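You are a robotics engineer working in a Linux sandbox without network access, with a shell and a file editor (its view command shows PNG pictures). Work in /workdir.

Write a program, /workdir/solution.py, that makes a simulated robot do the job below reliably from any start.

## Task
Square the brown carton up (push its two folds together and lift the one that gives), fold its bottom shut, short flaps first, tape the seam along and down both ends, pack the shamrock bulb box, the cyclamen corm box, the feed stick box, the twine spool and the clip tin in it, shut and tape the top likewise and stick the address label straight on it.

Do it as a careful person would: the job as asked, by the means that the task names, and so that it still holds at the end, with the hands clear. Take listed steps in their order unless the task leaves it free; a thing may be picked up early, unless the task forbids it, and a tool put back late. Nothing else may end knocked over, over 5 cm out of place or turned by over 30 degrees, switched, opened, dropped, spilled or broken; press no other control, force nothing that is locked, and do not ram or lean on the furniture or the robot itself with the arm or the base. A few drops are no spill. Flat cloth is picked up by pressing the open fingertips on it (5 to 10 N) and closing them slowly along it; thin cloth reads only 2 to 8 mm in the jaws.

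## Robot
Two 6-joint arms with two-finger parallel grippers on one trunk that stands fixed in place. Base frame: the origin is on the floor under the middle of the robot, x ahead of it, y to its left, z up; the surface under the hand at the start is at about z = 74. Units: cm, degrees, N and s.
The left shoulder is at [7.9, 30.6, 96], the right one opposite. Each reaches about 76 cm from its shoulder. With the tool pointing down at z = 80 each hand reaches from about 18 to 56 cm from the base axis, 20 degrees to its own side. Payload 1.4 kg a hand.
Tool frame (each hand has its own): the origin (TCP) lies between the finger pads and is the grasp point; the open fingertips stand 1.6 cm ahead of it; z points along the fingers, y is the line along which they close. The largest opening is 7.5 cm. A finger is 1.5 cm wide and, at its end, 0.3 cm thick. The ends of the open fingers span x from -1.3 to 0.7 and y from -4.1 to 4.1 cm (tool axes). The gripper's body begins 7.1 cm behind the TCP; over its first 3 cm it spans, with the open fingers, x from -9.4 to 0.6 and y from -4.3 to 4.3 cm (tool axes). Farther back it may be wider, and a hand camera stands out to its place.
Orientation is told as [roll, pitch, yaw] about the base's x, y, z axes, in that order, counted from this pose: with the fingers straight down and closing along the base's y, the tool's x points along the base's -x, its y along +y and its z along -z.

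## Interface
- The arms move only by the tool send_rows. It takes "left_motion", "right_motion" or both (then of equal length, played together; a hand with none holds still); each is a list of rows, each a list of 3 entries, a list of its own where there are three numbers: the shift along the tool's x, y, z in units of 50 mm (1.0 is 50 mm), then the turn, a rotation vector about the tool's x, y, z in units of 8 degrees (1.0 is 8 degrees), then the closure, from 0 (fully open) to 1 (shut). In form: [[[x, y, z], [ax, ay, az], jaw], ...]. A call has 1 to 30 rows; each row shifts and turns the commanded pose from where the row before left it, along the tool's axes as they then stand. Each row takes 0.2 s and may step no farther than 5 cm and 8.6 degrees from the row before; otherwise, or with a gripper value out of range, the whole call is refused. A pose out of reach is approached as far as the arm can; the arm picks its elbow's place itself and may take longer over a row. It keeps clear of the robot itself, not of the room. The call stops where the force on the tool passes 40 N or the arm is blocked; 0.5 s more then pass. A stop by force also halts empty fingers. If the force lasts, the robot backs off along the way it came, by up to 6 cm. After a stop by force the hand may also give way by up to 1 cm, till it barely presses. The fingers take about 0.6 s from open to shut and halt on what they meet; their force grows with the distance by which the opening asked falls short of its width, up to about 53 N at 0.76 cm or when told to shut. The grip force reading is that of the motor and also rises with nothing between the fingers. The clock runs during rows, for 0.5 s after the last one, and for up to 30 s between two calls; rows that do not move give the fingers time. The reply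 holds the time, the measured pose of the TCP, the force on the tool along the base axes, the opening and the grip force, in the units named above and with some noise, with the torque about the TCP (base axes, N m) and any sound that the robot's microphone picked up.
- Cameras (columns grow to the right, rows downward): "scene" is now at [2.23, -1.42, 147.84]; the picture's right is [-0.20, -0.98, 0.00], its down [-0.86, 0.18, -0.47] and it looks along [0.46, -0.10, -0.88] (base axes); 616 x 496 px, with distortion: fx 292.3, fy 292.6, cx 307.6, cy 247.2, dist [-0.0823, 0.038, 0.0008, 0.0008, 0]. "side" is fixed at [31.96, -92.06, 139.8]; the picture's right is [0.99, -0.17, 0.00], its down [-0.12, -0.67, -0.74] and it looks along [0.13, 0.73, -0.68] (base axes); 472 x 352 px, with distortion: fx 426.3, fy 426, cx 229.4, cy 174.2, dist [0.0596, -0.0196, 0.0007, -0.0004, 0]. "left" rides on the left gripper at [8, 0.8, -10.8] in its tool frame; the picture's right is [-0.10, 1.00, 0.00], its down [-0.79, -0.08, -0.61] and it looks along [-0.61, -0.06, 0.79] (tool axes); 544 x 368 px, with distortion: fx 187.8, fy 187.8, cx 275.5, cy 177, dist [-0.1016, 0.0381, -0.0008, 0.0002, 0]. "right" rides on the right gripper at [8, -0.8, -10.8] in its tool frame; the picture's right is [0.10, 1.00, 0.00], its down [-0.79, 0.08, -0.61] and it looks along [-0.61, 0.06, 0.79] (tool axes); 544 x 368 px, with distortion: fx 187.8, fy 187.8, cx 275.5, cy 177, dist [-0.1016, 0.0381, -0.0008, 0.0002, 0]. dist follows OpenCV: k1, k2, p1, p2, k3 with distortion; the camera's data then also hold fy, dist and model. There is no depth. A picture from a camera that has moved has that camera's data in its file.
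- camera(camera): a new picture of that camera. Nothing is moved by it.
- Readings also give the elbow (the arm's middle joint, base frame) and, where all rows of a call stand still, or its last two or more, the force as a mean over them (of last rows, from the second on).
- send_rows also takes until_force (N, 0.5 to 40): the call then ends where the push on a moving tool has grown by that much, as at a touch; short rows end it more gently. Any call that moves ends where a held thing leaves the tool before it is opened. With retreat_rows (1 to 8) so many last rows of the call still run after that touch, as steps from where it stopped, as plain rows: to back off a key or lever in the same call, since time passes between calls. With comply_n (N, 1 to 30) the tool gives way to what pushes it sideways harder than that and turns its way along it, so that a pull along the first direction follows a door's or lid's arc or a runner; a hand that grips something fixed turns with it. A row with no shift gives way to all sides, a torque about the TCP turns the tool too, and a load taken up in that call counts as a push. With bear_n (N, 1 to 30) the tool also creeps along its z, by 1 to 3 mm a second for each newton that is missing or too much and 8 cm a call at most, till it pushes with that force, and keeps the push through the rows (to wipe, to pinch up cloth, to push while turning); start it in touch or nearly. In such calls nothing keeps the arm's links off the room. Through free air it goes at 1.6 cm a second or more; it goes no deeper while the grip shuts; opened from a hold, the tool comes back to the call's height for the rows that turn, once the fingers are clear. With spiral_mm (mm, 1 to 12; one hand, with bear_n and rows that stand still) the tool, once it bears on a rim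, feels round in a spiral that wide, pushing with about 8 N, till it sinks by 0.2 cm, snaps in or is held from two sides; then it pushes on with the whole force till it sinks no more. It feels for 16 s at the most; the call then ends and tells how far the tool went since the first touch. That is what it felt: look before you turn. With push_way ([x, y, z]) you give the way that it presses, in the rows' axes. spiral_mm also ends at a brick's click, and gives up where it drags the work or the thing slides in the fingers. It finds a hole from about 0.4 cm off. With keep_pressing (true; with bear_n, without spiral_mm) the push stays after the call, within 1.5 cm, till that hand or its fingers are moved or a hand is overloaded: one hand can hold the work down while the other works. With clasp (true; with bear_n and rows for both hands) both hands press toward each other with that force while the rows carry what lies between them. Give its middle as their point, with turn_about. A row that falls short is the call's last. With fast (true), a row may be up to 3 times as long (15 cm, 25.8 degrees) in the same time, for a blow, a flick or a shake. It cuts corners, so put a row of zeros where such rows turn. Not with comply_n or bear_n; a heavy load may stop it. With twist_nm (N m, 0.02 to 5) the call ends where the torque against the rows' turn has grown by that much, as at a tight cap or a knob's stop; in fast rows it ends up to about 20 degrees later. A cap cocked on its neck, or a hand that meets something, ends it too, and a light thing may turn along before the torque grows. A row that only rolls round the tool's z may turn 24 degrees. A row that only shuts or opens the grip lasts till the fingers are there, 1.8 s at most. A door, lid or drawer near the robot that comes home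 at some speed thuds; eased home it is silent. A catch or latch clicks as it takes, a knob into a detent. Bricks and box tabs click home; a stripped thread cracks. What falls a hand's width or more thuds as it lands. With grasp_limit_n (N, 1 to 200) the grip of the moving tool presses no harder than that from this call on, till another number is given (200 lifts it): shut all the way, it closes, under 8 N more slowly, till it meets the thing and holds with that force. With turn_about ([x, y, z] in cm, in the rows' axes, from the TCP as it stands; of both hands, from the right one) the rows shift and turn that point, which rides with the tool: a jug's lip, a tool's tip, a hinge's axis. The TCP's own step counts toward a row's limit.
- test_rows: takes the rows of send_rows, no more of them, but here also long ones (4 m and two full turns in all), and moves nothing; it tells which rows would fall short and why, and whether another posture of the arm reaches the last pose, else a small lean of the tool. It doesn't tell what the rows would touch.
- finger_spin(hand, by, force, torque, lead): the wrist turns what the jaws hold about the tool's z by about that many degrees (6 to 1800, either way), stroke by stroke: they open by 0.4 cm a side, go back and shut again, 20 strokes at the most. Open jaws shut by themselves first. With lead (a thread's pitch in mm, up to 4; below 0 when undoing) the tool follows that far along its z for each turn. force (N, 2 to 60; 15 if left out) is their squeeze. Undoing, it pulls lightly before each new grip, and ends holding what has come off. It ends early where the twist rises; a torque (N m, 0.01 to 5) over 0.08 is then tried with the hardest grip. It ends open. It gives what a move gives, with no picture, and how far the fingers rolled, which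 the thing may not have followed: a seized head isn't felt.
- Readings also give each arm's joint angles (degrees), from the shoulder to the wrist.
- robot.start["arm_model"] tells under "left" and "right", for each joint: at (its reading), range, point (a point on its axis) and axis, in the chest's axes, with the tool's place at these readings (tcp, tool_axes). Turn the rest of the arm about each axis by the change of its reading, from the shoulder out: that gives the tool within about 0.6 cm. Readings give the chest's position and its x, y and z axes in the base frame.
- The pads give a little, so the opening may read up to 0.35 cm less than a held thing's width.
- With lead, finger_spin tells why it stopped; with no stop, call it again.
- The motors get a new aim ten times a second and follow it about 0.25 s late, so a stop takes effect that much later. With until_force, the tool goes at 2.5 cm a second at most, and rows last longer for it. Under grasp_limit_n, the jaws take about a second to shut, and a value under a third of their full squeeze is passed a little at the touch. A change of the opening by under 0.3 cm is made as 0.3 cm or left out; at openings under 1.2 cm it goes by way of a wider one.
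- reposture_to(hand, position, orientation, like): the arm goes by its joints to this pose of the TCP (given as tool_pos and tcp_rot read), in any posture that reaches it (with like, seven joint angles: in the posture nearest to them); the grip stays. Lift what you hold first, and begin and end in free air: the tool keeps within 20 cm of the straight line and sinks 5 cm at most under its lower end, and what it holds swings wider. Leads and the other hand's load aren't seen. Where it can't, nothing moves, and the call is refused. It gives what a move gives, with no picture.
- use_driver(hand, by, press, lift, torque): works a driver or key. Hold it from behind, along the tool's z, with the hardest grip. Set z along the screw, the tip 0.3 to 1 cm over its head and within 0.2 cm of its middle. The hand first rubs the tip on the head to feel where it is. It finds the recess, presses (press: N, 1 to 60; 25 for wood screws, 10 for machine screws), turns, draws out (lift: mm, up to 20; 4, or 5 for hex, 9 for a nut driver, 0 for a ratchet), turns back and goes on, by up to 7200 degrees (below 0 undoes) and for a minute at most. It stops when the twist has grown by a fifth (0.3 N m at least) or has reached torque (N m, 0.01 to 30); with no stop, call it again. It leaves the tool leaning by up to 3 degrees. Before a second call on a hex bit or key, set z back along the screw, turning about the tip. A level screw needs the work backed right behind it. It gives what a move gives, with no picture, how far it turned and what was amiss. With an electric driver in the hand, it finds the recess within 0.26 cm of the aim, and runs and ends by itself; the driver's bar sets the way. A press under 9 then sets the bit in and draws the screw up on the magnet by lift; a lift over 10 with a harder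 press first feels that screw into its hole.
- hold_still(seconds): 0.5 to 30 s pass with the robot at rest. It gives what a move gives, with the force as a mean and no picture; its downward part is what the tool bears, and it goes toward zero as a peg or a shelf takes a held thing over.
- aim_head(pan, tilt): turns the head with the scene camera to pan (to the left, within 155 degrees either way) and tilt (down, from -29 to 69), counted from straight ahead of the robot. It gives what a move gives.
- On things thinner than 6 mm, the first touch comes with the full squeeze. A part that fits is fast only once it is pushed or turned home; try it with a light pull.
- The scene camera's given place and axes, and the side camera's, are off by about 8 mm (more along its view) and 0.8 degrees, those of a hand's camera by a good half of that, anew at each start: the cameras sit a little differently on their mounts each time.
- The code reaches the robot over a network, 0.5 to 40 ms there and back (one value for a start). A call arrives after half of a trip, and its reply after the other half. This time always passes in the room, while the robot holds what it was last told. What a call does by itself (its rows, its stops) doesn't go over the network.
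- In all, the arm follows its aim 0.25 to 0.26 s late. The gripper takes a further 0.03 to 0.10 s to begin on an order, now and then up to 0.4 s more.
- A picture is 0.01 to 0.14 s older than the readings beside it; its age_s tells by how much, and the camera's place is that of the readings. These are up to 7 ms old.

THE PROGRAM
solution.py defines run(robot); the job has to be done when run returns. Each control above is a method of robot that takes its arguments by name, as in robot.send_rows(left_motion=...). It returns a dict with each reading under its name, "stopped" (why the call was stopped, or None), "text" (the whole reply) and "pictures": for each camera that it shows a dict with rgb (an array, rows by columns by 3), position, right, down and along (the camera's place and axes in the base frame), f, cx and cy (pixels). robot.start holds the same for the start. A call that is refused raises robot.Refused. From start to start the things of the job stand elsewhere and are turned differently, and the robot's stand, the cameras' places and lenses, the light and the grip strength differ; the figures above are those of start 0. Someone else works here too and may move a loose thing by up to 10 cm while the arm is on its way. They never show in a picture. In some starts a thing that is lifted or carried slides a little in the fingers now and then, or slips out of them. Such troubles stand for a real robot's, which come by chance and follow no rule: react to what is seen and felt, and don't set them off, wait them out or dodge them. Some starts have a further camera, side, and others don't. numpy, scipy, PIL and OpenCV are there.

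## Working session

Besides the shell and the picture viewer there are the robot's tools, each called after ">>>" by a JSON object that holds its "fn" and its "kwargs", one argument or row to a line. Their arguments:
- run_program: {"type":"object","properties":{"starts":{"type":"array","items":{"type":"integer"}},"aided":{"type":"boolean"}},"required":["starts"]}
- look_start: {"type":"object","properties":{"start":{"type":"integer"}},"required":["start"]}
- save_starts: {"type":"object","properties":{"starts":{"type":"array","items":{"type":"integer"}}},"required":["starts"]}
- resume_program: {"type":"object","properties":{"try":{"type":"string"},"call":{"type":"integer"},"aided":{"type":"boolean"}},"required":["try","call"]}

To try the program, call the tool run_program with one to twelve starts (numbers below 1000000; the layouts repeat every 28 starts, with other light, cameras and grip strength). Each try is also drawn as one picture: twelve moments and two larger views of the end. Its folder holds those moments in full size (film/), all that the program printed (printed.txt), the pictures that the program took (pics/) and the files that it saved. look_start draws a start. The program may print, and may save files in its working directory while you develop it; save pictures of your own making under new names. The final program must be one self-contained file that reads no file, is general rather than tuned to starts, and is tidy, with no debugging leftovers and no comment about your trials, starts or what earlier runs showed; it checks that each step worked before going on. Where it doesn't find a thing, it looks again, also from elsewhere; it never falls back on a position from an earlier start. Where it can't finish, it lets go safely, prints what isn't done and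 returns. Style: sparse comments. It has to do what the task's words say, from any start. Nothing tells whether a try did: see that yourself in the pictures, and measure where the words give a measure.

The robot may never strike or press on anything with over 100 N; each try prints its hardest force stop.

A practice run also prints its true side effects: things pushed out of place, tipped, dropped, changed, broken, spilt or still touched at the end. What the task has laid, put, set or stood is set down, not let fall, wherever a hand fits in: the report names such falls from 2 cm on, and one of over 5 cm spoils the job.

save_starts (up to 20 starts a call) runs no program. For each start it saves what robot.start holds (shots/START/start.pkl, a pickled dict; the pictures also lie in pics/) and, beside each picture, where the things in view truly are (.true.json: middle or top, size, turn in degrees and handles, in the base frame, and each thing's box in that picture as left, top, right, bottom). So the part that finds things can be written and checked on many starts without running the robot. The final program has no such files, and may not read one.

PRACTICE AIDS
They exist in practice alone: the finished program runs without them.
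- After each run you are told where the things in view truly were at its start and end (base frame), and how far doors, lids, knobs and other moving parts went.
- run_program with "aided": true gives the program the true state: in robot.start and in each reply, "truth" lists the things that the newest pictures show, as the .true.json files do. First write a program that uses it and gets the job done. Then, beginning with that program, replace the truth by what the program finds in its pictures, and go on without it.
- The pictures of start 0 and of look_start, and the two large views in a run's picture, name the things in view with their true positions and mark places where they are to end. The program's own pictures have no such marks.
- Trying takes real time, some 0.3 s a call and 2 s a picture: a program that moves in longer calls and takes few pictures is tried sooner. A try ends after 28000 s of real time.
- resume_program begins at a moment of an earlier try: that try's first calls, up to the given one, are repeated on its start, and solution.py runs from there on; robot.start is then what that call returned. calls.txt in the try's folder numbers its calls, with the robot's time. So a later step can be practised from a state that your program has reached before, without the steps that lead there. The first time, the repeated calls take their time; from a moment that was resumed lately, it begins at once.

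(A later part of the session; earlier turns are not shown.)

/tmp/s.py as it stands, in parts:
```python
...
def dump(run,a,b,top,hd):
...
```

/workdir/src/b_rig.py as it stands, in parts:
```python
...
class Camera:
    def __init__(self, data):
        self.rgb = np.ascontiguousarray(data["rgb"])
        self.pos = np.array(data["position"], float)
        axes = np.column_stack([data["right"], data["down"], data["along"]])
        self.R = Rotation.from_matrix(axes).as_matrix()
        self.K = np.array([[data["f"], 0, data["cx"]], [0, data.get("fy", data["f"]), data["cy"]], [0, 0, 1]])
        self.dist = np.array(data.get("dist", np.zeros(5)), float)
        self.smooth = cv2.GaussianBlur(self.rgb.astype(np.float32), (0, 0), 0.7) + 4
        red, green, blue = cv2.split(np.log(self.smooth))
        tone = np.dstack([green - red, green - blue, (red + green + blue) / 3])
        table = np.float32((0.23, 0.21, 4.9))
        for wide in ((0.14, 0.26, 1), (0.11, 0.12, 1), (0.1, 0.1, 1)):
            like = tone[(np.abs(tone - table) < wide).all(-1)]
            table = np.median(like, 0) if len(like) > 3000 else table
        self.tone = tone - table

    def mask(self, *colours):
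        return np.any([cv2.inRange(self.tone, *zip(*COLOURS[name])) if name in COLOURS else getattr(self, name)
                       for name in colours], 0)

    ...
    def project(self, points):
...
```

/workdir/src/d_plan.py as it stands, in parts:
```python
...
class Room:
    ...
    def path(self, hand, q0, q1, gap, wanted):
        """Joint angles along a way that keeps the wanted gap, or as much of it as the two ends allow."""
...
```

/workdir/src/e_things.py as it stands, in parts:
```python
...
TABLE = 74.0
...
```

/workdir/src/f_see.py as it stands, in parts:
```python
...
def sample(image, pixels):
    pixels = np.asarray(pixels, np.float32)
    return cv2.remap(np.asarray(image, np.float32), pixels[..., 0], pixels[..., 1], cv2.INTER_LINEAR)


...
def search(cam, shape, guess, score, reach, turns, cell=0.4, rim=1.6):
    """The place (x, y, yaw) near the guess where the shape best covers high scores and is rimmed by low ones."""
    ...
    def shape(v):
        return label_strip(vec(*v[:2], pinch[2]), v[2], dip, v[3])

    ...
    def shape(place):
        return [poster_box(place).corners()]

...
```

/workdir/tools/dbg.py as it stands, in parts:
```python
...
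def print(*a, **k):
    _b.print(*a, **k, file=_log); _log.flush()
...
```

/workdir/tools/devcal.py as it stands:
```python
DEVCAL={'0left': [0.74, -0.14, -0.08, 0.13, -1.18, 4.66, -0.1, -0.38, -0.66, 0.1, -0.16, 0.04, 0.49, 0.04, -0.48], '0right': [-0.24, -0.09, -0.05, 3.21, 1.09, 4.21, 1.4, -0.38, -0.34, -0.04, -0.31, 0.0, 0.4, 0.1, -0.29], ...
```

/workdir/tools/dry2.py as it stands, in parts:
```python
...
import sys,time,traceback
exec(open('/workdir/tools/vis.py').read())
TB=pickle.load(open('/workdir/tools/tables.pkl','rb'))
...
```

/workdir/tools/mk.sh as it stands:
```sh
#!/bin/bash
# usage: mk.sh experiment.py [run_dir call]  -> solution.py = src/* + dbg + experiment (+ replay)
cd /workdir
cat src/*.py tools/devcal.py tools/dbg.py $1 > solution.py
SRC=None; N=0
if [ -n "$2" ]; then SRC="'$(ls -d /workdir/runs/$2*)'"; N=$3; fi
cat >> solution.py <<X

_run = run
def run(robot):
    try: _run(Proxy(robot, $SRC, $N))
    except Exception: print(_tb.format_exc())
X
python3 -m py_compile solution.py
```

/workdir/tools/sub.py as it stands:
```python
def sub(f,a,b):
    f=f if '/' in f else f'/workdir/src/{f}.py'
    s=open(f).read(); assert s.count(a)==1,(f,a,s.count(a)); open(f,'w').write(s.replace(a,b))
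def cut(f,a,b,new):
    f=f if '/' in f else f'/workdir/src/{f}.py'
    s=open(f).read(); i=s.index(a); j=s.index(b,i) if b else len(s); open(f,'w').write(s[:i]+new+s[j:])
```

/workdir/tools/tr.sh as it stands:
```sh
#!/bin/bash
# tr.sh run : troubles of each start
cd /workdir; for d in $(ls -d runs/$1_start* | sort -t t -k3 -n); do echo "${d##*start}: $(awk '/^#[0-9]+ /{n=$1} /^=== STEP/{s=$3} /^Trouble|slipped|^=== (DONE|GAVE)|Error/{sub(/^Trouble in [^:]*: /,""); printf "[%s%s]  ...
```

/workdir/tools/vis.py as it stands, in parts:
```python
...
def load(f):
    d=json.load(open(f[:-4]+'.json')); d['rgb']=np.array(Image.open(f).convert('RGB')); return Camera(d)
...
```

>>> {"fn": "save_starts", "kwargs": {
  "starts": [1040,1041,1042,1043,1044,1045,1046,1047,1048,1049,1050,1051,1052,1053,1054,1055,1056,1057,1058,1059]
}}

```text
shots/1040: start.pkl, pics/000_scene.true.json, pics/000_right.true.json, pics/000_left.true.json, pics/000_side.true.json
shots/1041: start.pkl, pics/000_scene.true.json, pics/000_right.true.json, pics/000_left.true.json, pics/000_side.true.json
shots/1042: start.pkl, pics/000_scene.true.json, pics/000_right.true.json, pics/000_left.true.json, pics/000_side.true.json
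shots/1043: start.pkl, pics/000_scene.true.json, pics/000_right.true.json, pics/000_left.true.json, pics/000_side.true.json
shots/1044: start.pkl, pics/000_scene.true.json, pics/000_right.true.json, pics/000_left.true.json, pics/000_side.true.json
shots/1045: start.pkl, pics/000_scene.true.json, pics/000_right.true.json, pics/000_left.true.json, pics/000_side.true.json
shots/1046: start.pkl, pics/000_scene.true.json, pics/000_right.true.json, pics/000_left.true.json, pics/000_side.true.json
shots/1047: start.pkl, pics/000_scene.true.json, pics/000_right.true.json, pics/000_left.true.json, pics/000_side.true.json
shots/1048: start.pkl, pics/000_scene.true.json, pics/000_right.true.json, pics/000_left.true.json, pics/000_side.true.json
shots/1049: start.pkl, pics/000_scene.true.json, pics/000_right.true.json, pics/000_left.true.json, pics/000_side.true.json
shots/1050: start.pkl, pics/000_scene.true.json, pics/000_right.true.json, pics/000_left.true.json, pics/000_side.true.json
shots/1051: start.pkl, pics/000_scene.true.json, pics/000_right.true.json, pics/000_left.true.json, pics/000_side.true.json
shots/1052: start.pkl, pics/000_scene.true.json, pics/000_right.true.json, pics/000_left.true.json, pics/000_side.true.json
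shots/1053: start.pkl, pics/000_scene.true.json, pics/000_right.true.json, pics/000_left.true.json, pics/000_side.true.json
shots/1054: start.pkl, pics/000_scene.true.json, pics/000_right.true.json, pics/000_left.true.json, pics/000_side.true.json
shots/1055: start.pkl, pics/000_scene.true.json, pics/000_right.true.json, pics/000_left.true.json, pics/000_side.true.json
shots/1056: start.pkl, pics/000_scene.true.json, pics/000_right.true.json, pics/000_left.true.json, pics/000_side.true.json
shots/1057: start.pkl, pics/000_scene.true.json, pics/000_right.true.json, pics/000_left.true.json, pics/000_side.true.json
shots/1058: start.pkl, pics/000_scene.true.json, pics/000_right.true.json, pics/000_left.true.json, pics/000_side.true.json
shots/1059: start.pkl, pics/000_scene.true.json, pics/000_right.true.json, pics/000_left.true.json, pics/000_side.true.json
```

>>> {"fn": "save_starts", "kwargs": {
  "starts": [1060,1061,1062,1063,1064,1065,1066,1067,1068,1069,1070,1071,1072,1073,1074,1075,1076,1077,1078,1079]
}}

```text
shots/1060: start.pkl, pics/000_scene.true.json, pics/000_right.true.json, pics/000_left.true.json, pics/000_side.true.json
shots/1061: start.pkl, pics/000_scene.true.json, pics/000_right.true.json, pics/000_left.true.json, pics/000_side.true.json
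shots/1062: start.pkl, pics/000_scene.true.json, pics/000_right.true.json, pics/000_left.true.json, pics/000_side.true.json
shots/1063: start.pkl, pics/000_scene.true.json, pics/000_right.true.json, pics/000_left.true.json, pics/000_side.true.json
shots/1064: start.pkl, pics/000_scene.true.json, pics/000_right.true.json, pics/000_left.true.json, pics/000_side.true.json
shots/1065: start.pkl, pics/000_scene.true.json, pics/000_right.true.json, pics/000_left.true.json, pics/000_side.true.json
shots/1066: start.pkl, pics/000_scene.true.json, pics/000_right.true.json, pics/000_left.true.json, pics/000_side.true.json
shots/1067: start.pkl, pics/000_scene.true.json, pics/000_right.true.json, pics/000_left.true.json, pics/000_side.true.json
shots/1068: start.pkl, pics/000_scene.true.json, pics/000_right.true.json, pics/000_left.true.json, pics/000_side.true.json
shots/1069: start.pkl, pics/000_scene.true.json, pics/000_right.true.json, pics/000_left.true.json, pics/000_side.true.json
shots/1070: start.pkl, pics/000_scene.true.json, pics/000_right.true.json, pics/000_left.true.json, pics/000_side.true.json
shots/1071: start.pkl, pics/000_scene.true.json, pics/000_right.true.json, pics/000_left.true.json, pics/000_side.true.json
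shots/1072: start.pkl, pics/000_scene.true.json, pics/000_right.true.json, pics/000_left.true.json, pics/000_side.true.json
shots/1073: start.pkl, pics/000_scene.true.json, pics/000_right.true.json, pics/000_left.true.json, pics/000_side.true.json
shots/1074: start.pkl, pics/000_scene.true.json, pics/000_right.true.json, pics/000_left.true.json, pics/000_side.true.json
shots/1075: start.pkl, pics/000_scene.true.json, pics/000_right.true.json, pics/000_left.true.json, pics/000_side.true.json
shots/1076: start.pkl, pics/000_scene.true.json, pics/000_right.true.json, pics/000_left.true.json, pics/000_side.true.json
shots/1077: start.pkl, pics/000_scene.true.json, pics/000_right.true.json, pics/000_left.true.json, pics/000_side.true.json
shots/1078: start.pkl, pics/000_scene.true.json, pics/000_right.true.json, pics/000_left.true.json, pics/000_side.true.json
shots/1079: start.pkl, pics/000_scene.true.json, pics/000_right.true.json, pics/000_left.true.json, pics/000_side.true.json
```

```bash
cd /workdir && cat > tools/casts.py <<'E'
exec(open('tools/vis.py').read())
import re,os
done={}
for f in sorted(glob.glob('shots/*/pics/000_scene.png')+glob.glob('runs/*/pics/000_scene.png')):
    m=re.search(r'(?:shots/|start)(\d+)/',f)
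    if m: done.setdefault(int(m.group(1)),f)
out={}
for n,f in done.items():
    for name in ('scene','left','right'):
        c=load(f.replace('scene',name))
        red, green, blue = cv2.split(np.log(c.smooth))
        tone = np.dstack([green - red, green - blue, (red + green + blue) / 3])
        pts=np.array([(x,y,TABLE) for x in range(40,85) for y in range(-70,25)],float)
        pts=pts[(pts-c.pos)@c.R[:,2]>3]
        px=c.project(pts); ok=((px>2)&(px<np.array(c.rgb.shape[1::-1])-3)).all(1)
        t=sample(tone,px[ok][None])[0]
        t=t[(t[:,0]+t[:,1]>.27)&(np.abs(t[:,0]-t[:,1])<.6)&(t[:,0]>0.02)]
        if len(t)>150: out[n,name]=np.median(t,0),(tone-c.tone)[0,0]
pickle.dump(out,open('/tmp/casts.pkl','wb'))
for name in ('scene','left','right'):
    a=np.array([v[0] for k,v in out.items() if k[1]==name]); ks=[k[0] for k in out if k[1]==name]
    s,d=a[:,0]+a[:,1],a[:,0]-a[:,1]
    print(name,len(a),'sum',np.percentile(s,[0,2,50,98,100]),'diff',np.percentile(d,[0,2,10,50,90,98,100]),'light',np.percentile(a[:,2],[0,2,50,98,100]))
    o=np.argsort(d); print('  diff extremes',[ks[i] for i in o[:4]],[ks[i] for i in o[-4:]]); o=np.argsort(s); print('  sum extremes',[ks[i] for i in o[:4]],[ks[i] for i in o[-4:]]);o=np.argsort(a[:,2]); print('  light extremes',[ks[i] for i in o[:4]],[ks[i] for i in o[-4:]])
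    print('  off',[(k[0],v[0].round(2),v[1].round(2)) for k,v in out.items() if k[1]==name and np.abs(v[0]-v[1])[:2].max()>.05])
E
python3 tools/casts.py
```

```text
scene 180 sum [0.36 0.38 0.43 0.47 0.48] diff [-0.11 -0.08 -0.03  0.02  0.08  0.12  0.27] light [4.48 4.58 4.88 5.09 5.12]
  diff extremes [1042, 12, 160, 1038] [16, 162, 180, 181]
  sum extremes [1038, 160, 187, 179] [1037, 1013, 180, 181]
  light extremes [113, 10, 1060, 1078] [1007, 187, 129, 1000]
  off [(180, array([0.36, 0.11, 4.91], dtype=float32), array([ 0.15, -0.09,  4.63], dtype=float32)), (181, array([0.38, 0.11, 5.02], dtype=float32), array([ 0.18, -0.09,  4.66], dtype=float32))]
left 180 sum [0.35 0.41 0.48 0.53 0.53] diff [-0.14 -0.12 -0.07 -0.01  0.04  0.08  0.16] light [4.43 4.56 4.77 4.98 5.04]
  diff extremes [1011, 126, 167, 1062] [1031, 1056, 110, 19]
  sum extremes [19, 1045, 1028, 100] [133, 1031, 1026, 3]
  light extremes [126, 1031, 1061, 119] [1025, 9, 12, 109]
  off []
right 180 sum [0.39 0.41 0.47 0.52 0.54] diff [-0.11 -0.1  -0.06 -0.01  0.04  0.1   0.14] light [4.45 4.53 4.76 5.01 5.18]
  diff extremes [105, 4, 175, 1067] [25, 180, 188, 123]
  sum extremes [20, 1028, 1000, 132] [1068, 126, 1009, 1037]
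  light extremes [26, 100, 1009, 1] [122, 1077, 188, 1056]
  off [(152, array([0.22, 0.2 , 4.86], dtype=float32), array([0.23, 0.26, 4.73], dtype=float32)), (174, array([0.2 , 0.22, 4.92], dtype=float32), array([0.22, 0.27, 4.75], dtype=float32)), (180, array([0.28, 0.16, 4.93], dtype=float32), array([0.29, 0.23, 4.82], dtype=float32)), (188, array([0.27, 0.14, 5.11], dtype=float32), array([0.28, 0.22, 4.98], dtype=float32)), (1000, array([0.21, 0.19, 5.  ], dtype=float32), array([0.22, 0.26, 4.91], dtype=float32)), (1014, array([0.22, 0.24, 4.76], dtype=float32), array([0.23, 0.3 , 4.67], dtype=float32)), (1020, array([0.23, 0.2 , 5.  ], dtype=float32), array([0.23, 0.26, 4.88], dtype=float32)), (1028, array([0.23, 0.17, 4.98], dtype=float32), array([0.25, 0.23, 4.82], dtype=float32)), (104, array([0.21, 0.2 , 4.87], dtype=float32), array([0.22, 0.27, 4.8 ], dtype=float32)), (1056, array([0.23, 0.19, 5.18], dtype=float32), array([0.24, 0.26, 5.07], dtype=float32)), (1070, array([0.22, 0.2 , 4.96], dtype=float32), array([0.24, 0.25, 4.82], dtype=float32)), (118, array([0.21, 0.21, 4.91], dtype=float32), array([0.22, 0.26, 4.83], dtype=float32)), (124, array([0.26, 0.16, 4.89], dtype=float32), array([0.27, 0.22, 4.8 ], dtype=float32)), (132, array([0.21, 0.19, 4.98], dtype=float32), array([0.22, 0.26, 4.92], dtype=float32)), (20, array([0.19, 0.2 , 4.94], dtype=float32), array([0.2 , 0.25, 4.8 ], dtype=float32)), (6, array([0.21, 0.23, 4.89], dtype=float32), array([0.22, 0.28, 4.75], dtype=float32))]
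```

```bash
cd /workdir && python3 - <<'E'
import sys; sys.path.insert(0,'tools')
from sub import *
sub('b_rig','''        table = np.float32((0.23, 0.21, 4.9))
        for wide in ((0.14, 0.26, 1), (0.11, 0.12, 1), (0.1, 0.1, 1)):
            like = tone[(np.abs(tone - table) < wide).all(-1)]
            table = np.median(like, 0) if len(like) > 3000 else table
''','''        # Warm or cold light trades red for blue, but leaves the table greener than their mean.
        like = (np.abs(2 * green - red - blue - 0.48) < 0.17) & (np.abs(red - blue) < 0.5) & (green > 4)
        table = np.float32((0.23, 0.21, 4.9))
        for _ in range(3):
            table = np.median(tone[like], 0) if like.sum() > 3000 else table
            like = (np.abs(tone - table) < (0.1, 0.1, 1)).all(-1)
''')
E
cat > /tmp/t.py <<'E'
exec(open('tools/vis.py').read())
fs=[f for f in glob.glob('runs/1[12]*/pics/*.png') if 'side' not in f]
print(len(fs)); rng=np.random.default_rng(0); fs=list(rng.choice(fs,1200,replace=False))+glob.glob('runs/123_start180/pics/0*[et].png')[:20]
D=[]
for f in fs:
    if 'side' in f: continue
    c=load(f)
    red, green, blue = cv2.split(np.log(c.smooth))
    tone = np.dstack([green - red, green - blue, (red + green + blue) / 3])
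    new=(tone-c.tone)[0,0]
    table = np.float32((0.23, 0.21, 4.9))
    for wide in ((0.14, 0.26, 1), (0.11, 0.12, 1), (0.1, 0.1, 1)):
        like = tone[(np.abs(tone - table) < wide).all(-1)]
        table = np.median(like, 0) if len(like) > 3000 else table
    d=np.abs(new-table); D.append(d)
    if d[:2].max()>.02 or d[2]>.06: print(f,table,new,c.mask('table').sum())
print(np.percentile(D,[50,90,99],axis=0))
E
time python3 /tmp/t.py 2>&1 | grep -v "123_start18[01].*scene" | tail -40
```

```text
3340
runs/121_start154/pics/453_left.png [0.22 0.11 5.08] [0.22 0.13 5.  ] 63813
[[0.   0.   0.  ]
 [0.   0.   0.  ]
 [0.23 0.23 0.14]]
real	2m17.945s
user	2m7.746s
sys	0m8.857s
```

```bash
cd /workdir && tools/mk.sh exp/job.py && ls tools exp | tr '\n' ' '; cat tools/layouts.py; python3 -c "
import json; [print(t) for t in json.load(open('shots/1000/pics/000_scene.true.json'))[:0]]; d=json.load(open('shots/1000/pics/000_scene.true.json')); print(type(d)); print(str(d)[:600])"
```

```text
exp: e1.py e10.py e11.py e12.py e13.py e14.py e15.py e16.py e17.py e18.py e19.py e2.py e20.py e21.py e22.py e23.py e24.py e25.py e26.py e27.py e28.py e29.py e3.py e30.py e31.py e32.py e33.py e4.py e5.py e6.py e7.py e8.py e9.py e9b.py hover.py job.py peek.py pre1.py probe.py x1.py x2.py  tools: at.py ax.py cal.py casts.py clasp.py cracks.py dbg.py devcal.py drawlay.py dry.py dry2.py dry_more.py dryall.sh grip.py guns.py guns.txt gunsearch.py heard.py inhand.py items.py itemset.py last.sh layouts.py lg.sh ls_starts.py meet.py mk.sh mkm.sh mont.py off.py offline.sh packed.py reach.py rollfit.py sc.sh seg.sh snd.py sub.py sum.sh tables.pkl tables.py tr.sh trace.py unused.py vis.py wrap.py zoom.py import json,glob,numpy as np
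def layout(n):
    d={}
    for f in sorted(glob.glob(f'/workdir/shots/{n}/pics/*.true.json')):
        j=json.load(open(f))
        for t in (j if isinstance(j,list) else j.get('things',j)):
            d.setdefault(t['name'],t)
    return dTraceback (most recent call last):
  File "<string>", line 2, in <module>
    import json; [print(t) for t in json.load(open('shots/1000/pics/000_scene.true.json'))[:0]]; d=json.load(open('shots/1000/pics/000_scene.true.json')); print(type(d)); print(str(d)[:600])
                                    ~~~~~~~~~~~~~~~~~~~~~~~~~~~~~~~~~~~~~~~~~~~~~~~~~~~~~~^^^^
KeyError: slice(None, 0, None)
```

>>> {"fn": "run_program", "kwargs": {
  "starts": [180,181,1042,1038,1060,1011,1056,1007],
  "aided": true
}}

```text
start 180: the program ran to its end; ended at 2016 s after 927 calls; force stops 0; side effects: none; picture: runs/128_start180/film.png
truly, at the start (base frame, cm): brown carton middle [48.8, -24.5, 74.2], turned -89.0 degrees; shamrock bulb box middle [43.8, -1.5, 76.0], turned -69.0 degrees; brown carton inside top [44.3, -24.6, 82.8], turned -89.0 degrees; cyclamen corm box middle [52.9, -3.2, 76.0], turned -85.0 degrees; feed stick box middle [44.7, 16.2, 75.2], turned -8.0 degrees; twine spool middle [55.8, 20.2, 75.9], turned 106.0 degrees; clip tin middle [43.0, 7.8, 75.5], turned -4.0 degrees; address label middle [62.0, 4.5, 81.5], turned -87.0 degrees; brown carton left bottom flap middle [39.7, -21.1, 74.9], turned to 0.0 degrees (shut 90.0, open 0.0); brown carton front bottom flap middle [39.4, -24.6, 74.2], turned to 0.0 degrees (shut 90.0, open 0.0); brown carton left wall middle [48.7, -21.0, 74.9], turned to 2.0 degrees (shut 90.0, open 0.0); spider plantlet middle [54.9, 58.3, 79.8], turned 90.0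 degrees; brown carton back bottom flap middle [39.6, -41.6, 75.2], turned to 0.0 degrees (shut 90.0, open 0.0); spider plantlet middle [61.9, 58.3, 79.8], turned 90.0 degrees; brown carton left top flap middle [57.7, -20.9, 74.9], turned to 0.0 degrees (shut 90.0, open 0.0); brown carton back wall middle [49.0, -41.5, 75.2], turned to 178.0 degrees (shut 90.0, open 0.0)
truly, at the end (base frame, cm): brown carton middle [51.7, -15.4, 79.2], turned -81.0 degrees; shamrock bulb box middle [47.5, -21.6, 76.7], turned -80.0 degrees; brown carton inside top [43.1, -16.8, 74.8], turned -81.0 degrees; cyclamen corm box middle [52.5, 17.2, 76.0], turned 140.0 degrees; feed stick box middle [39.8, 14.4, 75.2], turned -120.0 degrees; twine spool middle [37.5, 4.4, 75.9], turned 121.0 degrees; clip tin middle [47.6, 7.4, 75.5], turned -84.0 degrees; address label middle [62.0, 4.5, 81.5], turned -87.0 degrees; brown carton right top flap middle [45.1, -28.7, 88.2], turned to -0.0 degrees (shut 90.0, open 0.0); red tape gun middle [48.8, -60.4, 76.9], turned -106.0 degrees; brown carton back top flap middle [34.5, -18.0, 88.6], turned to 0.2 degrees (shut 90.0, open 0.0); spider plantlet middle [54.9, 58.3, 79.8], turned 90.0 degrees; brown carton right wall middle [45.0, -28.7, 79.2], turned to 90.8 degrees (shut 90.0, open 0.0); brown carton back wall middle [34.5, -18.0, 79.2], turned to 89.2 degrees (shut 90.0, open 0.0); spider plantlet middle [61.9, 58.3, 79.8], turned 90.0 degrees; brown carton right bottom flap middle [44.4, -24.5, 74.6], turned to 89.9 degrees (shut 90.0, open 0.0)
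truly, parts that move: brown carton left bottom flap turns from 90 (shut) to 0 (open) degrees: 0 at the start, 0 to 132.3 on the way, 89.9 at the end; brown carton front bottom flap turns from 90 (shut) to 0 (open) degrees: 0 at the start, -0.5 to 90.3 on the way, 90.1 at the end; brown carton left wall turns from 90 (shut) to 0 (open) degrees: 2 at the start, 2 to 135 on the way, 90.8 at the end; brown carton back bottom flap turns from 90 (shut) to 0 (open) degrees: 0 at the start, 0 to 90.3 on the way, 90.1 at the end; brown carton left top flap turns from 90 (shut) to 0 (open) degrees: 0 at the start, 0 to 0 on the way, -0 at the end; brown carton back wall turns from 90 (shut) to 0 (open) degrees: 178 at the start, 45 to 178 on the way, 89.2 at the end; brown carton front top flap turns from 90 (shut) to 0 (open) degrees: 0 at the start, 0 to 2 on the way, 1.3 at the end; brown carton back top flap turns from 90 (shut) to 0 (open) degrees: 0 at the start, -2.6 to 0.9 on the way, 0.2 at the end

start 181: the program ran to its end; ended at 1623 s after 606 calls; force stops 0; side effects: none; picture: runs/128_start181/film.png
truly, at the start (base frame, cm): shamrock bulb box middle [43.9, -8.2, 76.0], turned -149.0 degrees; brown carton inside top [50.2, -27.6, 82.8], turned -100.0 degrees; cyclamen corm box middle [67.8, 10.3, 76.0], turned -106.0 degrees; feed stick box middle [56.5, 16.1, 75.2], turned -157.0 degrees; twine spool middle [38.8, 0.6, 75.9], turned 63.0 degrees; clip tin middle [47.2, 6.9, 75.5], turned 53.0 degrees; address label middle [59.0, -6.0, 81.5], turned -90.0 degrees; brown carton front bottom flap middle [45.4, -26.8, 74.2], turned to 0.0 degrees (shut 90.0, open 0.0); brown carton left bottom flap middle [46.4, -23.4, 74.9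], turned to 0.0 degrees (shut 90.0, open 0.0); brown carton back bottom flap middle [42.4, -43.5, 75.2], turned to 0.0 degrees (shut 90.0, open 0.0); brown carton left wall middle [55.2, -24.9, 74.9], turned to 2.0 degrees (shut 90.0, open 0.0); spider plantlet middle [49.9, 53.3, 79.8], turned 90.0 degrees; brown carton right bottom flap middle [42.2, -47.0, 74.5], turned to -0.0 degrees (shut 90.0, open 0.0); brown carton back wall middle [51.6, -45.1, 75.2], turned to 178.0 degrees (shut 90.0, open 0.0); spider plantlet middle [56.9, 53.3, 79.8], turned 90.0 degrees; brown carton left top flap middle [64.1, -26.5, 74.9], turned to 0.0 degrees (shut 90.0, open 0.0)
truly, at the end (base frame, cm): brown carton middle [47.7, -12.5, 79.2], turned -44.0 degrees; shamrock bulb box middle [48.9, -20.1, 76.7], turned 138.0 degrees; brown carton inside top [41.8, -18.8, 74.8], turned -44.0 degrees; cyclamen corm box middle [45.0, -25.0, 76.7], turned 137.0 degrees; feed stick box middle [39.8, -11.0, 75.9], turned -46.0 degrees; twine spool middle [34.3, -14.6, 76.6], turned -28.0 degrees; clip tin middle [39.8, -19.4, 75.8], turned 169.0 degrees; address label middle [38.2, -20.8, 84.5], turned -131.0 degrees; spider plantlet middle [49.9, 53.3, 79.8], turned 90.0 degrees; brown carton back wall middle [35.8, -25.1, 79.2], turned to 90.3 degrees (shut 90.0, open 0.0); brown carton back top flap middle [38.8, -22.0, 84.3], turned to 90.2 degrees (shut 90.0, open 0.0); spider plantlet middle [56.9, 53.3, 79.8], turned 90.0 degrees; blue vial middle [51.5, 64.0, 78.1], turned 90.0 degrees; brown carton right top flap middle [47.5, -24.2, 83.9], turned to 90.0 degrees (shut 90.0, open 0.0); red tape gun middle [51.7, -69.7, 76.9], turned 9.0 degrees; brown carton right wall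 middle [50.6, -27.2, 79.2], turned to 89.7 degrees (shut 90.0, open 0.0)
truly, parts that move: brown carton front bottom flap turns from 90 (shut) to 0 (open) degrees: 0 at the start, -0.3 to 90.3 on the way, 90 at the end; brown carton left bottom flap turns from 90 (shut) to 0 (open) degrees: 0 at the start, 0 to 128.8 on the way, 89.7 at the end; brown carton back bottom flap turns from 90 (shut) to 0 (open) degrees: 0 at the start, 0 to 90.3 on the way, 90 at the end; brown carton left wall turns from 90 (shut) to 0 (open) degrees: 2 at the start, 2 to 135 on the way, 89.7 at the end; brown carton right bottom flap turns from 90 (shut) to 0 (open) degrees: -0 at the start, -0 to 129.4 on the way, 89.7 at the end; brown carton back wall turns from 90 (shut) to 0 (open) degrees: 178 at the start, 45 to 178 on the way, 90.3 at the end; brown carton left top flap turns from 90 (shut) to 0 (open) degrees: 0 at the start, 0 to 129.2 on the way, 90 at the end; brown carton front top flap turns from 90 (shut) to 0 (open) degrees: 0 at the start, 0 to 90.3 on the way, 90.2 at the end

start 1042: the program ran to its end; ended at 1363 s after 511 calls; force stops 0; side effects: none; picture: runs/128_start1042/film.png
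truly, at the start (base frame, cm): brown carton middle [35.5, -26.9, 74.2], turned -71.0 degrees; shamrock bulb box middle [31.5, 3.8, 76.0], turned 163.0 degrees; brown carton inside top [31.2, -28.4, 82.8], turned -71.0 degrees; cyclamen corm box middle [41.5, -6.5, 76.0], turned -94.0 degrees; feed stick box middle [43.1, 2.5, 75.2], turned 167.0 degrees; twine spool middle [41.1, 12.5, 75.9], turned -65.0 degrees; clip tin middle [63.1, 8.6, 75.5], turned 84.0 degrees; address label middle [57.8, -2.8, 81.5], turned -85.0 degrees; brown carton left wall middle [34.3, -23.6, 74.9], turned to 2.0 degrees (shut 90.0, open 0.0); brown carton left bottom flap middle [25.8, -26.5, 74.9], turned to 0.0 degrees (shut 90.0, open 0.0); brown carton front bottom flap middle [26.6, -30.0, 74.2], turned to 0.0 degrees (shut 90.0, open 0.0); brown carton left top flap middle [42.8, -20.7, 74.9], turned to 0.0 degrees (shut 90.0, open 0.0); brown carton front top flap middle [44.3, -23.9, 74.2], turned to 0.0 degrees (shut 90.0, open 0.0); spider plantlet middle [44.9, 53.3, 79.8], turned 90.0 degrees; brown carton back wall middle [41.0, -43.0, 75.2], turned to 178.0 degrees (shut 90.0, open 0.0); brown carton back bottom flap middle [32.1, -46.1, 75.2], turned to 0.0 degrees (shut 90.0, open 0.0)
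truly, at the end (base frame, cm): brown carton middle [50.5, -19.7, 79.2], turned -51.0 degrees; shamrock bulb box middle [50.7, -27.4, 76.7], turned 128.0 degrees; brown carton inside top [43.7, -25.1, 74.8], turned -51.0 degrees; cyclamen corm box middle [45.8, -31.5, 76.7], turned 129.0 degrees; feed stick box middle [43.0, -18.0, 75.9], turned -50.0 degrees; twine spool middle [37.7, -21.4, 76.6], turned 65.0 degrees; clip tin middle [42.0, -25.8, 75.8], turned 113.0 degrees; address label middle [40.0, -26.2, 84.5], turned -141.0 degrees; spider plantlet middle [44.9, 53.3, 79.8], turned 90.0 degrees; brown carton back wall middle [37.0, -30.6, 79.2], turned to 90.3 degrees (shut 90.0, open 0.0); brown carton back top flap middle [40.4, -27.9, 84.3], turned to 90.2 degrees (shut 90.0, open 0.0); spider plantlet middle [51.9, 53.3, 79.8], turned 90.0 degrees; brown carton right top flap middle [48.7, -31.3, 83.9], turned to 89.9 degrees (shut 90.0, open 0.0); cuttings block middle [55.5, 53.5, 76.1], turned -90.0 degrees; purple cutting middle [59.0, 53.8, 79.8], turned 90.0 degrees; brown carton back bottom flap middle [40.4, -27.9, 74.2], turned to 90.0 degrees (shut 90.0, open 0.0)
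truly, parts that move: brown carton left wall turns from 90 (shut) to 0 (open) degrees: 2 at the start, 2 to 135 on the way, 89.7 at the end; brown carton left bottom flap turns from 90 (shut) to 0 (open) degrees: 0 at the start, 0 to 124.6 on the way, 89.7 at the end; brown carton front bottom flap turns from 90 (shut) to 0 (open) degrees: 0 at the start, -0.7 to 90.3 on the way, 90 at the end; brown carton left top flap turns from 90 (shut) to 0 (open) degrees: 0 at the start, 0 to 126.8 on the way, 89.9 at the end; brown carton front top flap turns from 90 (shut) to 0 (open) degrees: 0 at the start, 0 to 90.3 on the way, 90.2 at the end; brown carton back wall turns from 90 (shut) to 0 (open) degrees: 178 at the start, 45 to 178 on the way, 90.3 at the end; brown carton back bottom flap turns from 90 (shut) to 0 (open) degrees: 0 at the start, -0.3 to 90.3 on the way, 90 at the end; brown carton back top flap turns from 90 (shut) to 0 (open) degrees: 0 at the start, -3.1 to 90.3 on the way, 90.2 at the end

start 1038: the program ran to its end; ended at 1712 s after 685 calls; force stops 0; side effects: none; picture: runs/128_start1038/film.png
truly, at the start (base frame, cm): shamrock bulb box middle [59.7, 20.5, 76.0], turned 99.0 degrees; brown carton inside top [47.6, -21.7, 82.8], turned -97.0 degrees; cyclamen corm box middle [48.9, 2.1, 76.0], turned -167.0 degrees; feed stick box middle [55.7, 10.1, 75.2], turned -175.0 degrees; twine spool middle [55.4, -5.6, 75.9], turned -93.0 degrees; clip tin middle [71.7, 20.4, 75.5], turned -76.0 degrees; address label middle [67.8, -2.4, 81.5], turned -113.0 degrees; brown carton left bottom flap middle [43.5, -17.7, 74.9], turned to 0.0 degrees (shut 90.0, open 0.0); brown carton front bottom flap middle [42.7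, -21.2, 74.2], turned to 0.0 degrees (shut 90.0, open 0.0); brown carton left wall middle [52.5, -18.8, 74.9], turned to 2.0 degrees (shut 90.0, open 0.0); brown carton back bottom flap middle [40.8, -38.0, 75.2], turned to 0.0 degrees (shut 90.0, open 0.0); spider plantlet middle [54.9, 58.3, 79.8], turned 90.0 degrees; brown carton right bottom flap middle [40.8, -41.6, 74.5], turned to -0.0 degrees (shut 90.0, open 0.0); brown carton back wall middle [50.1, -39.1, 75.2], turned to 178.0 degrees (shut 90.0, open 0.0); spider plantlet middle [61.9, 58.3, 79.8], turned 90.0 degrees; brown carton left top flap middle [61.4, -19.8, 74.9], turned to 0.0 degrees (shut 90.0, open 0.0)
truly, at the end (base frame, cm): brown carton middle [52.4, -15.7, 79.2], turned -80.0 degrees; shamrock bulb box middle [48.5, -22.1, 76.7], turned 99.0 degrees; brown carton inside top [43.9, -17.3, 74.8], turned -80.0 degrees; cyclamen corm box middle [42.5, -23.6, 76.7], turned 101.0 degrees; feed stick box middle [47.0, -9.6, 75.9], turned -79.0 degrees; twine spool middle [41.0, -10.2, 76.6], turned 70.0 degrees; clip tin middle [42.2, -16.4, 75.8], turned -180.0 degrees; address label middle [67.8, -2.4, 81.5], turned -113.0 degrees; brown carton right top flap middle [45.4, -24.8, 84.5], turned to 82.9 degrees (shut 90.0, open 0.0); spider plantlet middle [54.9, 58.3, 79.8], turned 90.0 degrees; brown carton back top flap middle [37.6, -17.9, 87.9], turned to 33.1 degrees (shut 90.0, open 0.0); brown carton right wall middle [46.0, -29.0, 79.2], turned to 91.7 degrees (shut 90.0, open 0.0); brown carton back wall middle [35.3, -18.3, 79.2], turned to 88.3 degrees (shut 90.0, open 0.0); brown carton right bottom flap middle [45.4, -24.8, 74.5], turned to 89.7 degrees (shut 90.0, open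 0.0); spider plantlet middle [61.9, 58.3, 79.8], turned 90.0 degrees
truly, parts that move: brown carton left bottom flap turns from 90 (shut) to 0 (open) degrees: 0 at the start, 0 to 132.3 on the way, 89.7 at the end; brown carton front bottom flap turns from 90 (shut) to 0 (open) degrees: 0 at the start, -1 to 90.3 on the way, 90 at the end; brown carton left wall turns from 90 (shut) to 0 (open) degrees: 2 at the start, 2 to 112 on the way, 91.7 at the end; brown carton back bottom flap turns from 90 (shut) to 0 (open) degrees: 0 at the start, 0 to 90.3 on the way, 90 at the end; brown carton right bottom flap turns from 90 (shut) to 0 (open) degrees: -0 at the start, -0 to 129.8 on the way, 89.7 at the end; brown carton back wall turns from 90 (shut) to 0 (open) degrees: 178 at the start, 45 to 178 on the way, 88.3 at the end; brown carton left top flap turns from 90 (shut) to 0 (open) degrees: 0 at the start, 0 to 127.8 on the way, 88.3 at the end; brown carton right wall turns from 90 (shut) to 0 (open) degrees: 2 at the start, 2 to 135 on the way, 91.7 at the end

start 1060: the program ran to its end; ended at 1284 s after 500 calls; force stops 0; side effects: none; picture: runs/128_start1060/film.png
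truly, at the start (base frame, cm): shamrock bulb box middle [26.9, 2.4, 76.0], turned 89.0 degrees; brown carton inside top [36.0, -20.8, 82.8], turned -92.0 degrees; cyclamen corm box middle [40.1, 0.9, 76.0], turned -140.0 degrees; feed stick box middle [40.1, 26.4, 75.2], turned -155.0 degrees; twine spool middle [37.2, 11.4, 75.9], turned -105.0 degrees; clip tin middle [25.1, 18.6, 75.5], turned 91.0 degrees; address label middle [52.7, 3.1, 81.5], turned -112.0 degrees; brown carton left bottom flap middle [31.6, -17.1, 74.9], turned to 0.0 degrees (shut 90.0, open 0.0); brown carton front bottom flap middle [31.1, -20.6, 74.2], turned to 0.0 degrees (shut 90.0, open 0.0); brown carton left wall middle [40.6, -17.4, 74.9], turned to 2.0 degrees (shut 90.0, open 0.0); label feeder middle [55.1, 2.1, 77.7], turned -112.0 degrees; brown carton back bottom flap middle [30.6, -37.6, 75.2], turned to 0.0 degrees (shut 90.0, open 0.0); brown carton left top flap middle [49.6, -17.7, 74.9], turned to 0.0 degrees (shut 90.0, open 0.0); brown carton front top flap middle [49.9, -21.2, 74.2], turned to 0.0 degrees (shut 90.0, open 0.0); brown carton back wall middle [40.0, -37.9, 75.2], turned to 178.0 degrees (shut 90.0, open 0.0); brown carton right bottom flap middle [30.9, -41.1, 74.5], turned to -0.0 degrees (shut 90.0, open 0.0)
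truly, at the end (base frame, cm): shamrock bulb box middle [49.3, -23.4, 76.7], turned -47.0 degrees; brown carton inside top [42.4, -21.3, 74.8], turned -48.0 degrees; cyclamen corm box middle [44.8, -28.0, 76.7], turned 133.0 degrees; feed stick box middle [40.5, -13.7, 75.9], turned 134.0 degrees; twine spool middle [35.4, -17.2, 76.6], turned 27.0 degrees; clip tin middle [40.2, -22.0, 75.8], turned -103.0 degrees; address label middle [39.2, -23.8, 84.5], turned -137.0 degrees; spider plantlet middle [39.9, 63.3, 79.8], turned 90.0 degrees; spider plantlet middle [46.9, 63.3, 79.8], turned 90.0 degrees; brown carton back wall middle [35.9, -27.1, 79.2], turned to 90.0 degrees (shut 90.0, open 0.0); red tape gun middle [44.1, -64.3, 76.9], turned 21.0 degrees; brown carton back top flap middle [39.1, -24.2, 84.3], turned to 90.2 degrees (shut 90.0, open 0.0); brown carton right top flap middle [47.7, -27.1, 83.9], turned to 90.0 degrees (shut 90.0, open 0.0); cuttings block middle [50.5, 63.5, 76.1], turned -90.0 degrees; purple cutting middle [54.0, 63.8, 79.8], turned 90.0 degrees; brown carton right wall middle [50.5, -30.3, 79.2], turned to 90.0 degrees (shut 90.0, open 0.0)
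truly, parts that move: brown carton left bottom flap turns from 90 (shut) to 0 (open) degrees: 0 at the start, 0 to 131.4 on the way, 89.7 at the end; brown carton front bottom flap turns from 90 (shut) to 0 (open) degrees: 0 at the start, -0.4 to 90.3 on the way, 90 at the end; brown carton left wall turns from 90 (shut) to 0 (open) degrees: 2 at the start, 2 to 110.2 on the way, 90 at the end; brown carton back bottom flap turns from 90 (shut) to 0 (open) degrees: 0 at the start, 0 to 90.3 on the way, 90 at the end; brown carton left top flap turns from 90 (shut) to 0 (open) degrees: 0 at the start, 0 to 124.3 on the way, 90 at the end; brown carton front top flap turns from 90 (shut) to 0 (open) degrees: 0 at the start, -0.2 to 90.3 on the way, 90.2 at the end; brown carton back wall turns from 90 (shut) to 0 (open) degrees: 178 at the start, 45 to 178 on the way, 90 at the end; brown carton right bottom flap turns from 90 (shut) to 0 (open) degrees: -0 at the start, -0 to 127 on the way, 89.7 at the end

start 1011: the program ran to its end; ended at 1530 s after 577 calls; force stops 0; side effects: none; picture: runs/128_start1011/film.png
truly, at the start (base frame, cm): shamrock bulb box middle [60.2, 28.1, 76.0], turned 102.0 degrees; brown carton inside top [47.2, -16.4, 82.8], turned -88.0 degrees; cyclamen corm box middle [46.9, 2.3, 76.0], turned 136.0 degrees; feed stick box middle [53.0, 13.8, 75.2], turned 5.0 degrees; twine spool middle [51.3, 21.6, 75.9], turned -7.0 degrees; clip tin middle [69.1, 16.1, 75.5], turned -35.0 degrees; address label middle [64.7, 3.5, 81.5], turned -85.0 degrees; brown carton left bottom flap middle [42.6, -13.1, 74.9], turned to 0.0 degrees (shut 90.0, open 0.0); brown carton front bottom flap middle [42.3, -16.6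, 74.2], turned to 0.0 degrees (shut 90.0, open 0.0); brown carton left wall middle [51.6, -12.8, 74.9], turned to 2.0 degrees (shut 90.0, open 0.0); brown carton back bottom flap middle [43.0, -33.6, 75.2], turned to 0.0 degrees (shut 90.0, open 0.0); brown carton right bottom flap middle [43.5, -37.1, 74.5], turned to -0.0 degrees (shut 90.0, open 0.0); brown carton back wall middle [52.4, -33.2, 75.2], turned to 178.0 degrees (shut 90.0, open 0.0); brown carton left top flap middle [60.5, -12.4, 74.9], turned to 0.0 degrees (shut 90.0, open 0.0); brown carton front top flap middle [61.1, -15.9, 74.2], turned to 0.0 degrees (shut 90.0, open 0.0); spider plantlet middle [54.9, 63.3, 79.8], turned 90.0 degrees
truly, at the end (base frame, cm): brown carton middle [50.3, -12.0, 79.2], turned -41.0 degrees; shamrock bulb box middle [51.4, -19.7, 76.7], turned -39.0 degrees; brown carton inside top [44.7, -18.6, 74.8], turned -41.0 degrees; cyclamen corm box middle [47.8, -24.9, 76.7], turned -38.0 degrees; feed stick box middle [43.0, -10.7, 75.9], turned 140.0 degrees; twine spool middle [43.1, -19.0, 76.2], turned 131.0 degrees; clip tin middle [38.3, -14.8, 76.2], turned 24.0 degrees; address label middle [42.0, -22.0, 84.5], turned -129.0 degrees; brown carton back wall middle [39.1, -25.2, 79.2], turned to 90.1 degrees (shut 90.0, open 0.0); brown carton back top flap middle [41.9, -21.9, 84.3], turned to 90.2 degrees (shut 90.0, open 0.0); spider plantlet middle [54.9, 63.3, 79.8], turned 90.0 degrees; brown carton right top flap middle [50.7, -23.7, 83.9], turned to 90.0 degrees (shut 90.0, open 0.0); brown carton back bottom flap middle [41.9, -21.9, 74.2], turned to 90.0 degrees (shut 90.0, open 0.0); brown carton left top flap middle [38.7, -13.5, 83.9], turned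 to 90.0 degrees (shut 90.0, open 0.0)
truly, parts that move: brown carton left bottom flap turns from 90 (shut) to 0 (open) degrees: 0 at the start, 0 to 133 on the way, 89.7 at the end; brown carton front bottom flap turns from 90 (shut) to 0 (open) degrees: 0 at the start, -1.2 to 90.3 on the way, 90 at the end; brown carton left wall turns from 90 (shut) to 0 (open) degrees: 2 at the start, 2 to 109.1 on the way, 89.9 at the end; brown carton back bottom flap turns from 90 (shut) to 0 (open) degrees: 0 at the start, -1.5 to 90.3 on the way, 90 at the end; brown carton right bottom flap turns from 90 (shut) to 0 (open) degrees: -0 at the start, -0.1 to 128.7 on the way, 89.7 at the end; brown carton back wall turns from 90 (shut) to 0 (open) degrees: 178 at the start, 45 to 178 on the way, 90.1 at the end; brown carton left top flap turns from 90 (shut) to 0 (open) degrees: 0 at the start, 0 to 126.1 on the way, 90 at the end; brown carton front top flap turns from 90 (shut) to 0 (open) degrees: 0 at the start, -1 to 90.3 on the way, 90.2 at the end

start 1056: the program ran to its end; ended at 1574 s after 585 calls; force stops 0; side effects: none; picture: runs/128_start1056/film.png
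truly, at the start (base frame, cm): brown carton middle [43.8, -32.2, 74.2], turned -67.0 degrees; shamrock bulb box middle [29.1, -13.1, 76.0], turned 96.0 degrees; brown carton inside top [39.7, -33.9, 82.8], turned -67.0 degrees; cyclamen corm box middle [38.2, -8.5, 76.0], turned 27.0 degrees; feed stick box middle [48.0, 12.9, 75.2], turned 5.0 degrees; twine spool middle [40.4, 5.5, 75.9], turned -137.0 degrees; clip tin middle [69.2, 1.3, 75.5], turned 109.0 degrees; address label middle [54.7, -6.9, 81.5], turned -94.0 degrees; brown carton left bottom flap middle [34.1, -32.5, 74.9], turned to 0.0 degrees (shut 90.0, open 0.0); spider plantlet middle [44.9, 53.3, 79.8], turned 90.0 degrees; brown carton front bottom flap middle [35.1, -35.9, 74.2], turned to 0.0 degrees (shut 90.0, open 0.0); brown carton left wall middle [42.4, -29.0, 74.9], turned to 2.0 degrees (shut 90.0, open 0.0); spider plantlet middle [51.9, 53.3, 79.8], turned 90.0 degrees; brown carton back bottom flap middle [41.8, -51.5, 75.2], turned to 0.0 degrees (shut 90.0, open 0.0); brown carton left top flap middle [50.7, -25.5, 74.9], turned to 0.0 degrees (shut 90.0, open 0.0); brown carton front top flap middle [52.4, -28.5, 74.2], turned to 0.0 degrees (shut 90.0, open 0.0)
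truly, at the end (base frame, cm): brown carton middle [49.1, -25.4, 79.2], turned -62.0 degrees; shamrock bulb box middle [47.4, -32.8, 76.7], turned -62.0 degrees; brown carton inside top [41.5, -29.5, 74.8], turned -62.0 degrees; cyclamen corm box middle [41.8, -35.7, 76.7], turned 120.0 degrees; feed stick box middle [41.8, -22.1, 75.9], turned 118.0 degrees; twine spool middle [35.9, -24.2, 76.6], turned -18.0 degrees; clip tin middle [39.1, -29.6, 75.8], turned 126.0 degrees; address label middle [37.5, -30.5, 84.5], turned -151.0 degrees; spider plantlet middle [44.9, 53.3, 79.8], turned 90.0 degrees; brown carton back top flap middle [37.6, -31.5, 84.3], turned to 90.1 degrees (shut 90.0, open 0.0); brown carton back wall middle [33.8, -33.5, 79.2], turned to 89.9 degrees (shut 90.0, open 0.0); brown carton right top flap middle [45.2, -36.4, 83.9], turned to 89.9 degrees (shut 90.0, open 0.0); spider plantlet middle [51.9, 53.3, 79.8], turned 90.0 degrees; blue vial middle [46.5, 64.0, 78.1], turned 90.0 degrees; brown carton front top flap middle [45.3, -27.5, 84.3], turned to 90.2 degrees (shut 90.0, open 0.0); brown carton left top flap middle [37.8, -22.5, 83.9], turned to 89.9 degrees (shut 90.0, open 0.0)
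truly, parts that move: brown carton left bottom flap turns from 90 (shut) to 0 (open) degrees: 0 at the start, 0 to 130 on the way, 89.7 at the end; brown carton front bottom flap turns from 90 (shut) to 0 (open) degrees: 0 at the start, -0.5 to 90.3 on the way, 90 at the end; brown carton left wall turns from 90 (shut) to 0 (open) degrees: 2 at the start, 2 to 134.6 on the way, 90.1 at the end; brown carton back bottom flap turns from 90 (shut) to 0 (open) degrees: 0 at the start, 0 to 90.3 on the way, 90 at the end; brown carton left top flap turns from 90 (shut) to 0 (open) degrees: 0 at the start, 0 to 127.8 on the way, 89.9 at the end; brown carton front top flap turns from 90 (shut) to 0 (open) degrees: 0 at the start, -1.2 to 90.3 on the way, 90.2 at the end; brown carton back wall turns from 90 (shut) to 0 (open) degrees: 178 at the start, 45.4 to 178 on the way, 89.9 at the end; brown carton back top flap turns from 90 (shut) to 0 (open) degrees: 0 at the start, -1.4 to 90.3 on the way, 90.1 at the end

start 1007: the program ran to its end; ended at 1421 s after 537 calls; force stops 0; side effects: none; picture: runs/128_start1007/film.png
truly, at the start (base frame, cm): brown carton middle [49.6, -14.1, 74.2], turned -89.0 degrees; shamrock bulb box middle [48.0, 11.1, 76.0], turned 163.0 degrees; brown carton inside top [45.1, -14.2, 82.8], turned -89.0 degrees; cyclamen corm box middle [64.0, 28.0, 76.0], turned -97.0 degrees; feed stick box middle [47.8, 24.0, 75.2], turned -131.0 degrees; twine spool middle [61.0, 16.8, 75.9], turned 116.0 degrees; clip tin middle [69.3, 18.8, 75.5], turned -114.0 degrees; address label middle [59.9, 4.5, 81.5], turned -92.0 degrees; brown carton left bottom flap middle [40.5, -10.8, 74.9], turned to 0.0 degrees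 (shut 90.0, open 0.0); brown carton front bottom flap middle [40.2, -14.3, 74.2], turned to 0.0 degrees (shut 90.0, open 0.0); brown carton left wall middle [49.5, -10.6, 74.9], turned to 2.0 degrees (shut 90.0, open 0.0); brown carton back bottom flap middle [40.6, -31.3, 75.2], turned to 0.0 degrees (shut 90.0, open 0.0); brown carton right bottom flap middle [41.1, -34.8, 74.5], turned to -0.0 degrees (shut 90.0, open 0.0); brown carton left top flap middle [58.5, -10.3, 74.9], turned to 0.0 degrees (shut 90.0, open 0.0); brown carton back wall middle [50.0, -31.1, 75.2], turned to 178.0 degrees (shut 90.0, open 0.0); brown carton front top flap middle [59.0, -13.8, 74.2], turned to 0.0 degrees (shut 90.0, open 0.0)
truly, at the end (base frame, cm): brown carton middle [49.8, -11.7, 79.2], turned -42.0 degrees; shamrock bulb box middle [50.8, -19.2, 76.7], turned 139.0 degrees; brown carton inside top [44.0, -18.1, 74.8], turned -42.0 degrees; cyclamen corm box middle [47.1, -24.3, 76.7], turned 138.0 degrees; feed stick box middle [41.8, -11.5, 75.9], turned -43.0 degrees; twine spool middle [37.1, -14.9, 76.6], turned -166.0 degrees; clip tin middle [42.4, -19.3, 75.8], turned -96.0 degrees; address label middle [40.9, -20.6, 84.5], turned -130.0 degrees; brown carton back wall middle [38.1, -24.5, 79.2], turned to 89.9 degrees (shut 90.0, open 0.0); brown carton back top flap middle [41.0, -21.3, 84.3], turned to 90.2 degrees (shut 90.0, open 0.0); spider plantlet middle [54.9, 63.3, 79.8], turned 90.0 degrees; red tape gun middle [54.5, -54.3, 76.9], turned 1.0 degrees; brown carton right top flap middle [49.8, -23.4, 83.9], turned to 90.0 degrees (shut 90.0, open 0.0)
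truly, parts that move: brown carton left bottom flap turns from 90 (shut) to 0 (open) degrees: 0 at the start, 0 to 130.9 on the way, 89.7 at the end; brown carton front bottom flap turns from 90 (shut) to 0 (open) degrees: 0 at the start, -0.3 to 90.3 on the way, 90 at the end; brown carton left wall turns from 90 (shut) to 0 (open) degrees: 2 at the start, 2 to 135 on the way, 90.1 at the end; brown carton back bottom flap turns from 90 (shut) to 0 (open) degrees: 0 at the start, 0 to 90.3 on the way, 90 at the end; brown carton right bottom flap turns from 90 (shut) to 0 (open) degrees: -0 at the start, -0 to 127.7 on the way, 89.7 at the end; brown carton left top flap turns from 90 (shut) to 0 (open) degrees: 0 at the start, 0 to 126.8 on the way, 90 at the end; brown carton back wall turns from 90 (shut) to 0 (open) degrees: 178 at the start, 45 to 178 on the way, 89.9 at the end; brown carton front top flap turns from 90 (shut) to 0 (open) degrees: 0 at the start, 0 to 90.3 on the way, 90.2 at the end
```

```bash
cd /workdir; tools/tr.sh 128 | cut -c1-900
```

```text
180: [6#414] the cyclamen corm box is not packed. [6#497] the cyclamen corm box is not packed. [6#579] the cyclamen corm box is not packed. [6#594] the cyclamen corm box has slipped from the left hand. [6#677] the cyclamen corm box is not packed. [6#759] the cyclamen corm box is not packed. [6#841] the cyclamen corm box is not packed. [6#923] the cyclamen corm box is not packed. [6#927] === GAVE UP packing 
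181: [4#219] the tape gun has slipped from the right hand. [10#606] === DONE at call 606 clock 1623 
1007: [10#537] === DONE at call 537 clock 1421 
1011: [10#577] === DONE at call 577 clock 1530 
1038: [4#240] the tape gun has slipped from the right hand. [6#480] the clip tin has slipped from the right hand. [8#534] the tape gun was not found. [8#555] the tape gun was not found. [8#576] the tape gun was not found. [8#597] the tape gun was not found. [8#618] the tape gun was not found. [8#639] the tape gun was not found. [8#660] the tape gun was not found. [8#681] the tape gun was not found. [8#685] === GAVE UP shutting and taping the top 
1042: [10#511] === DONE at call 511 clock 1363 
1056: [4#247] the carton slid away under the far flap. [10#585] === DONE at call 585 clock 1574 
1060: [6#342] the clip tin has slipped from the left hand. [10#500] === DONE at call 500 clock 1284 
```

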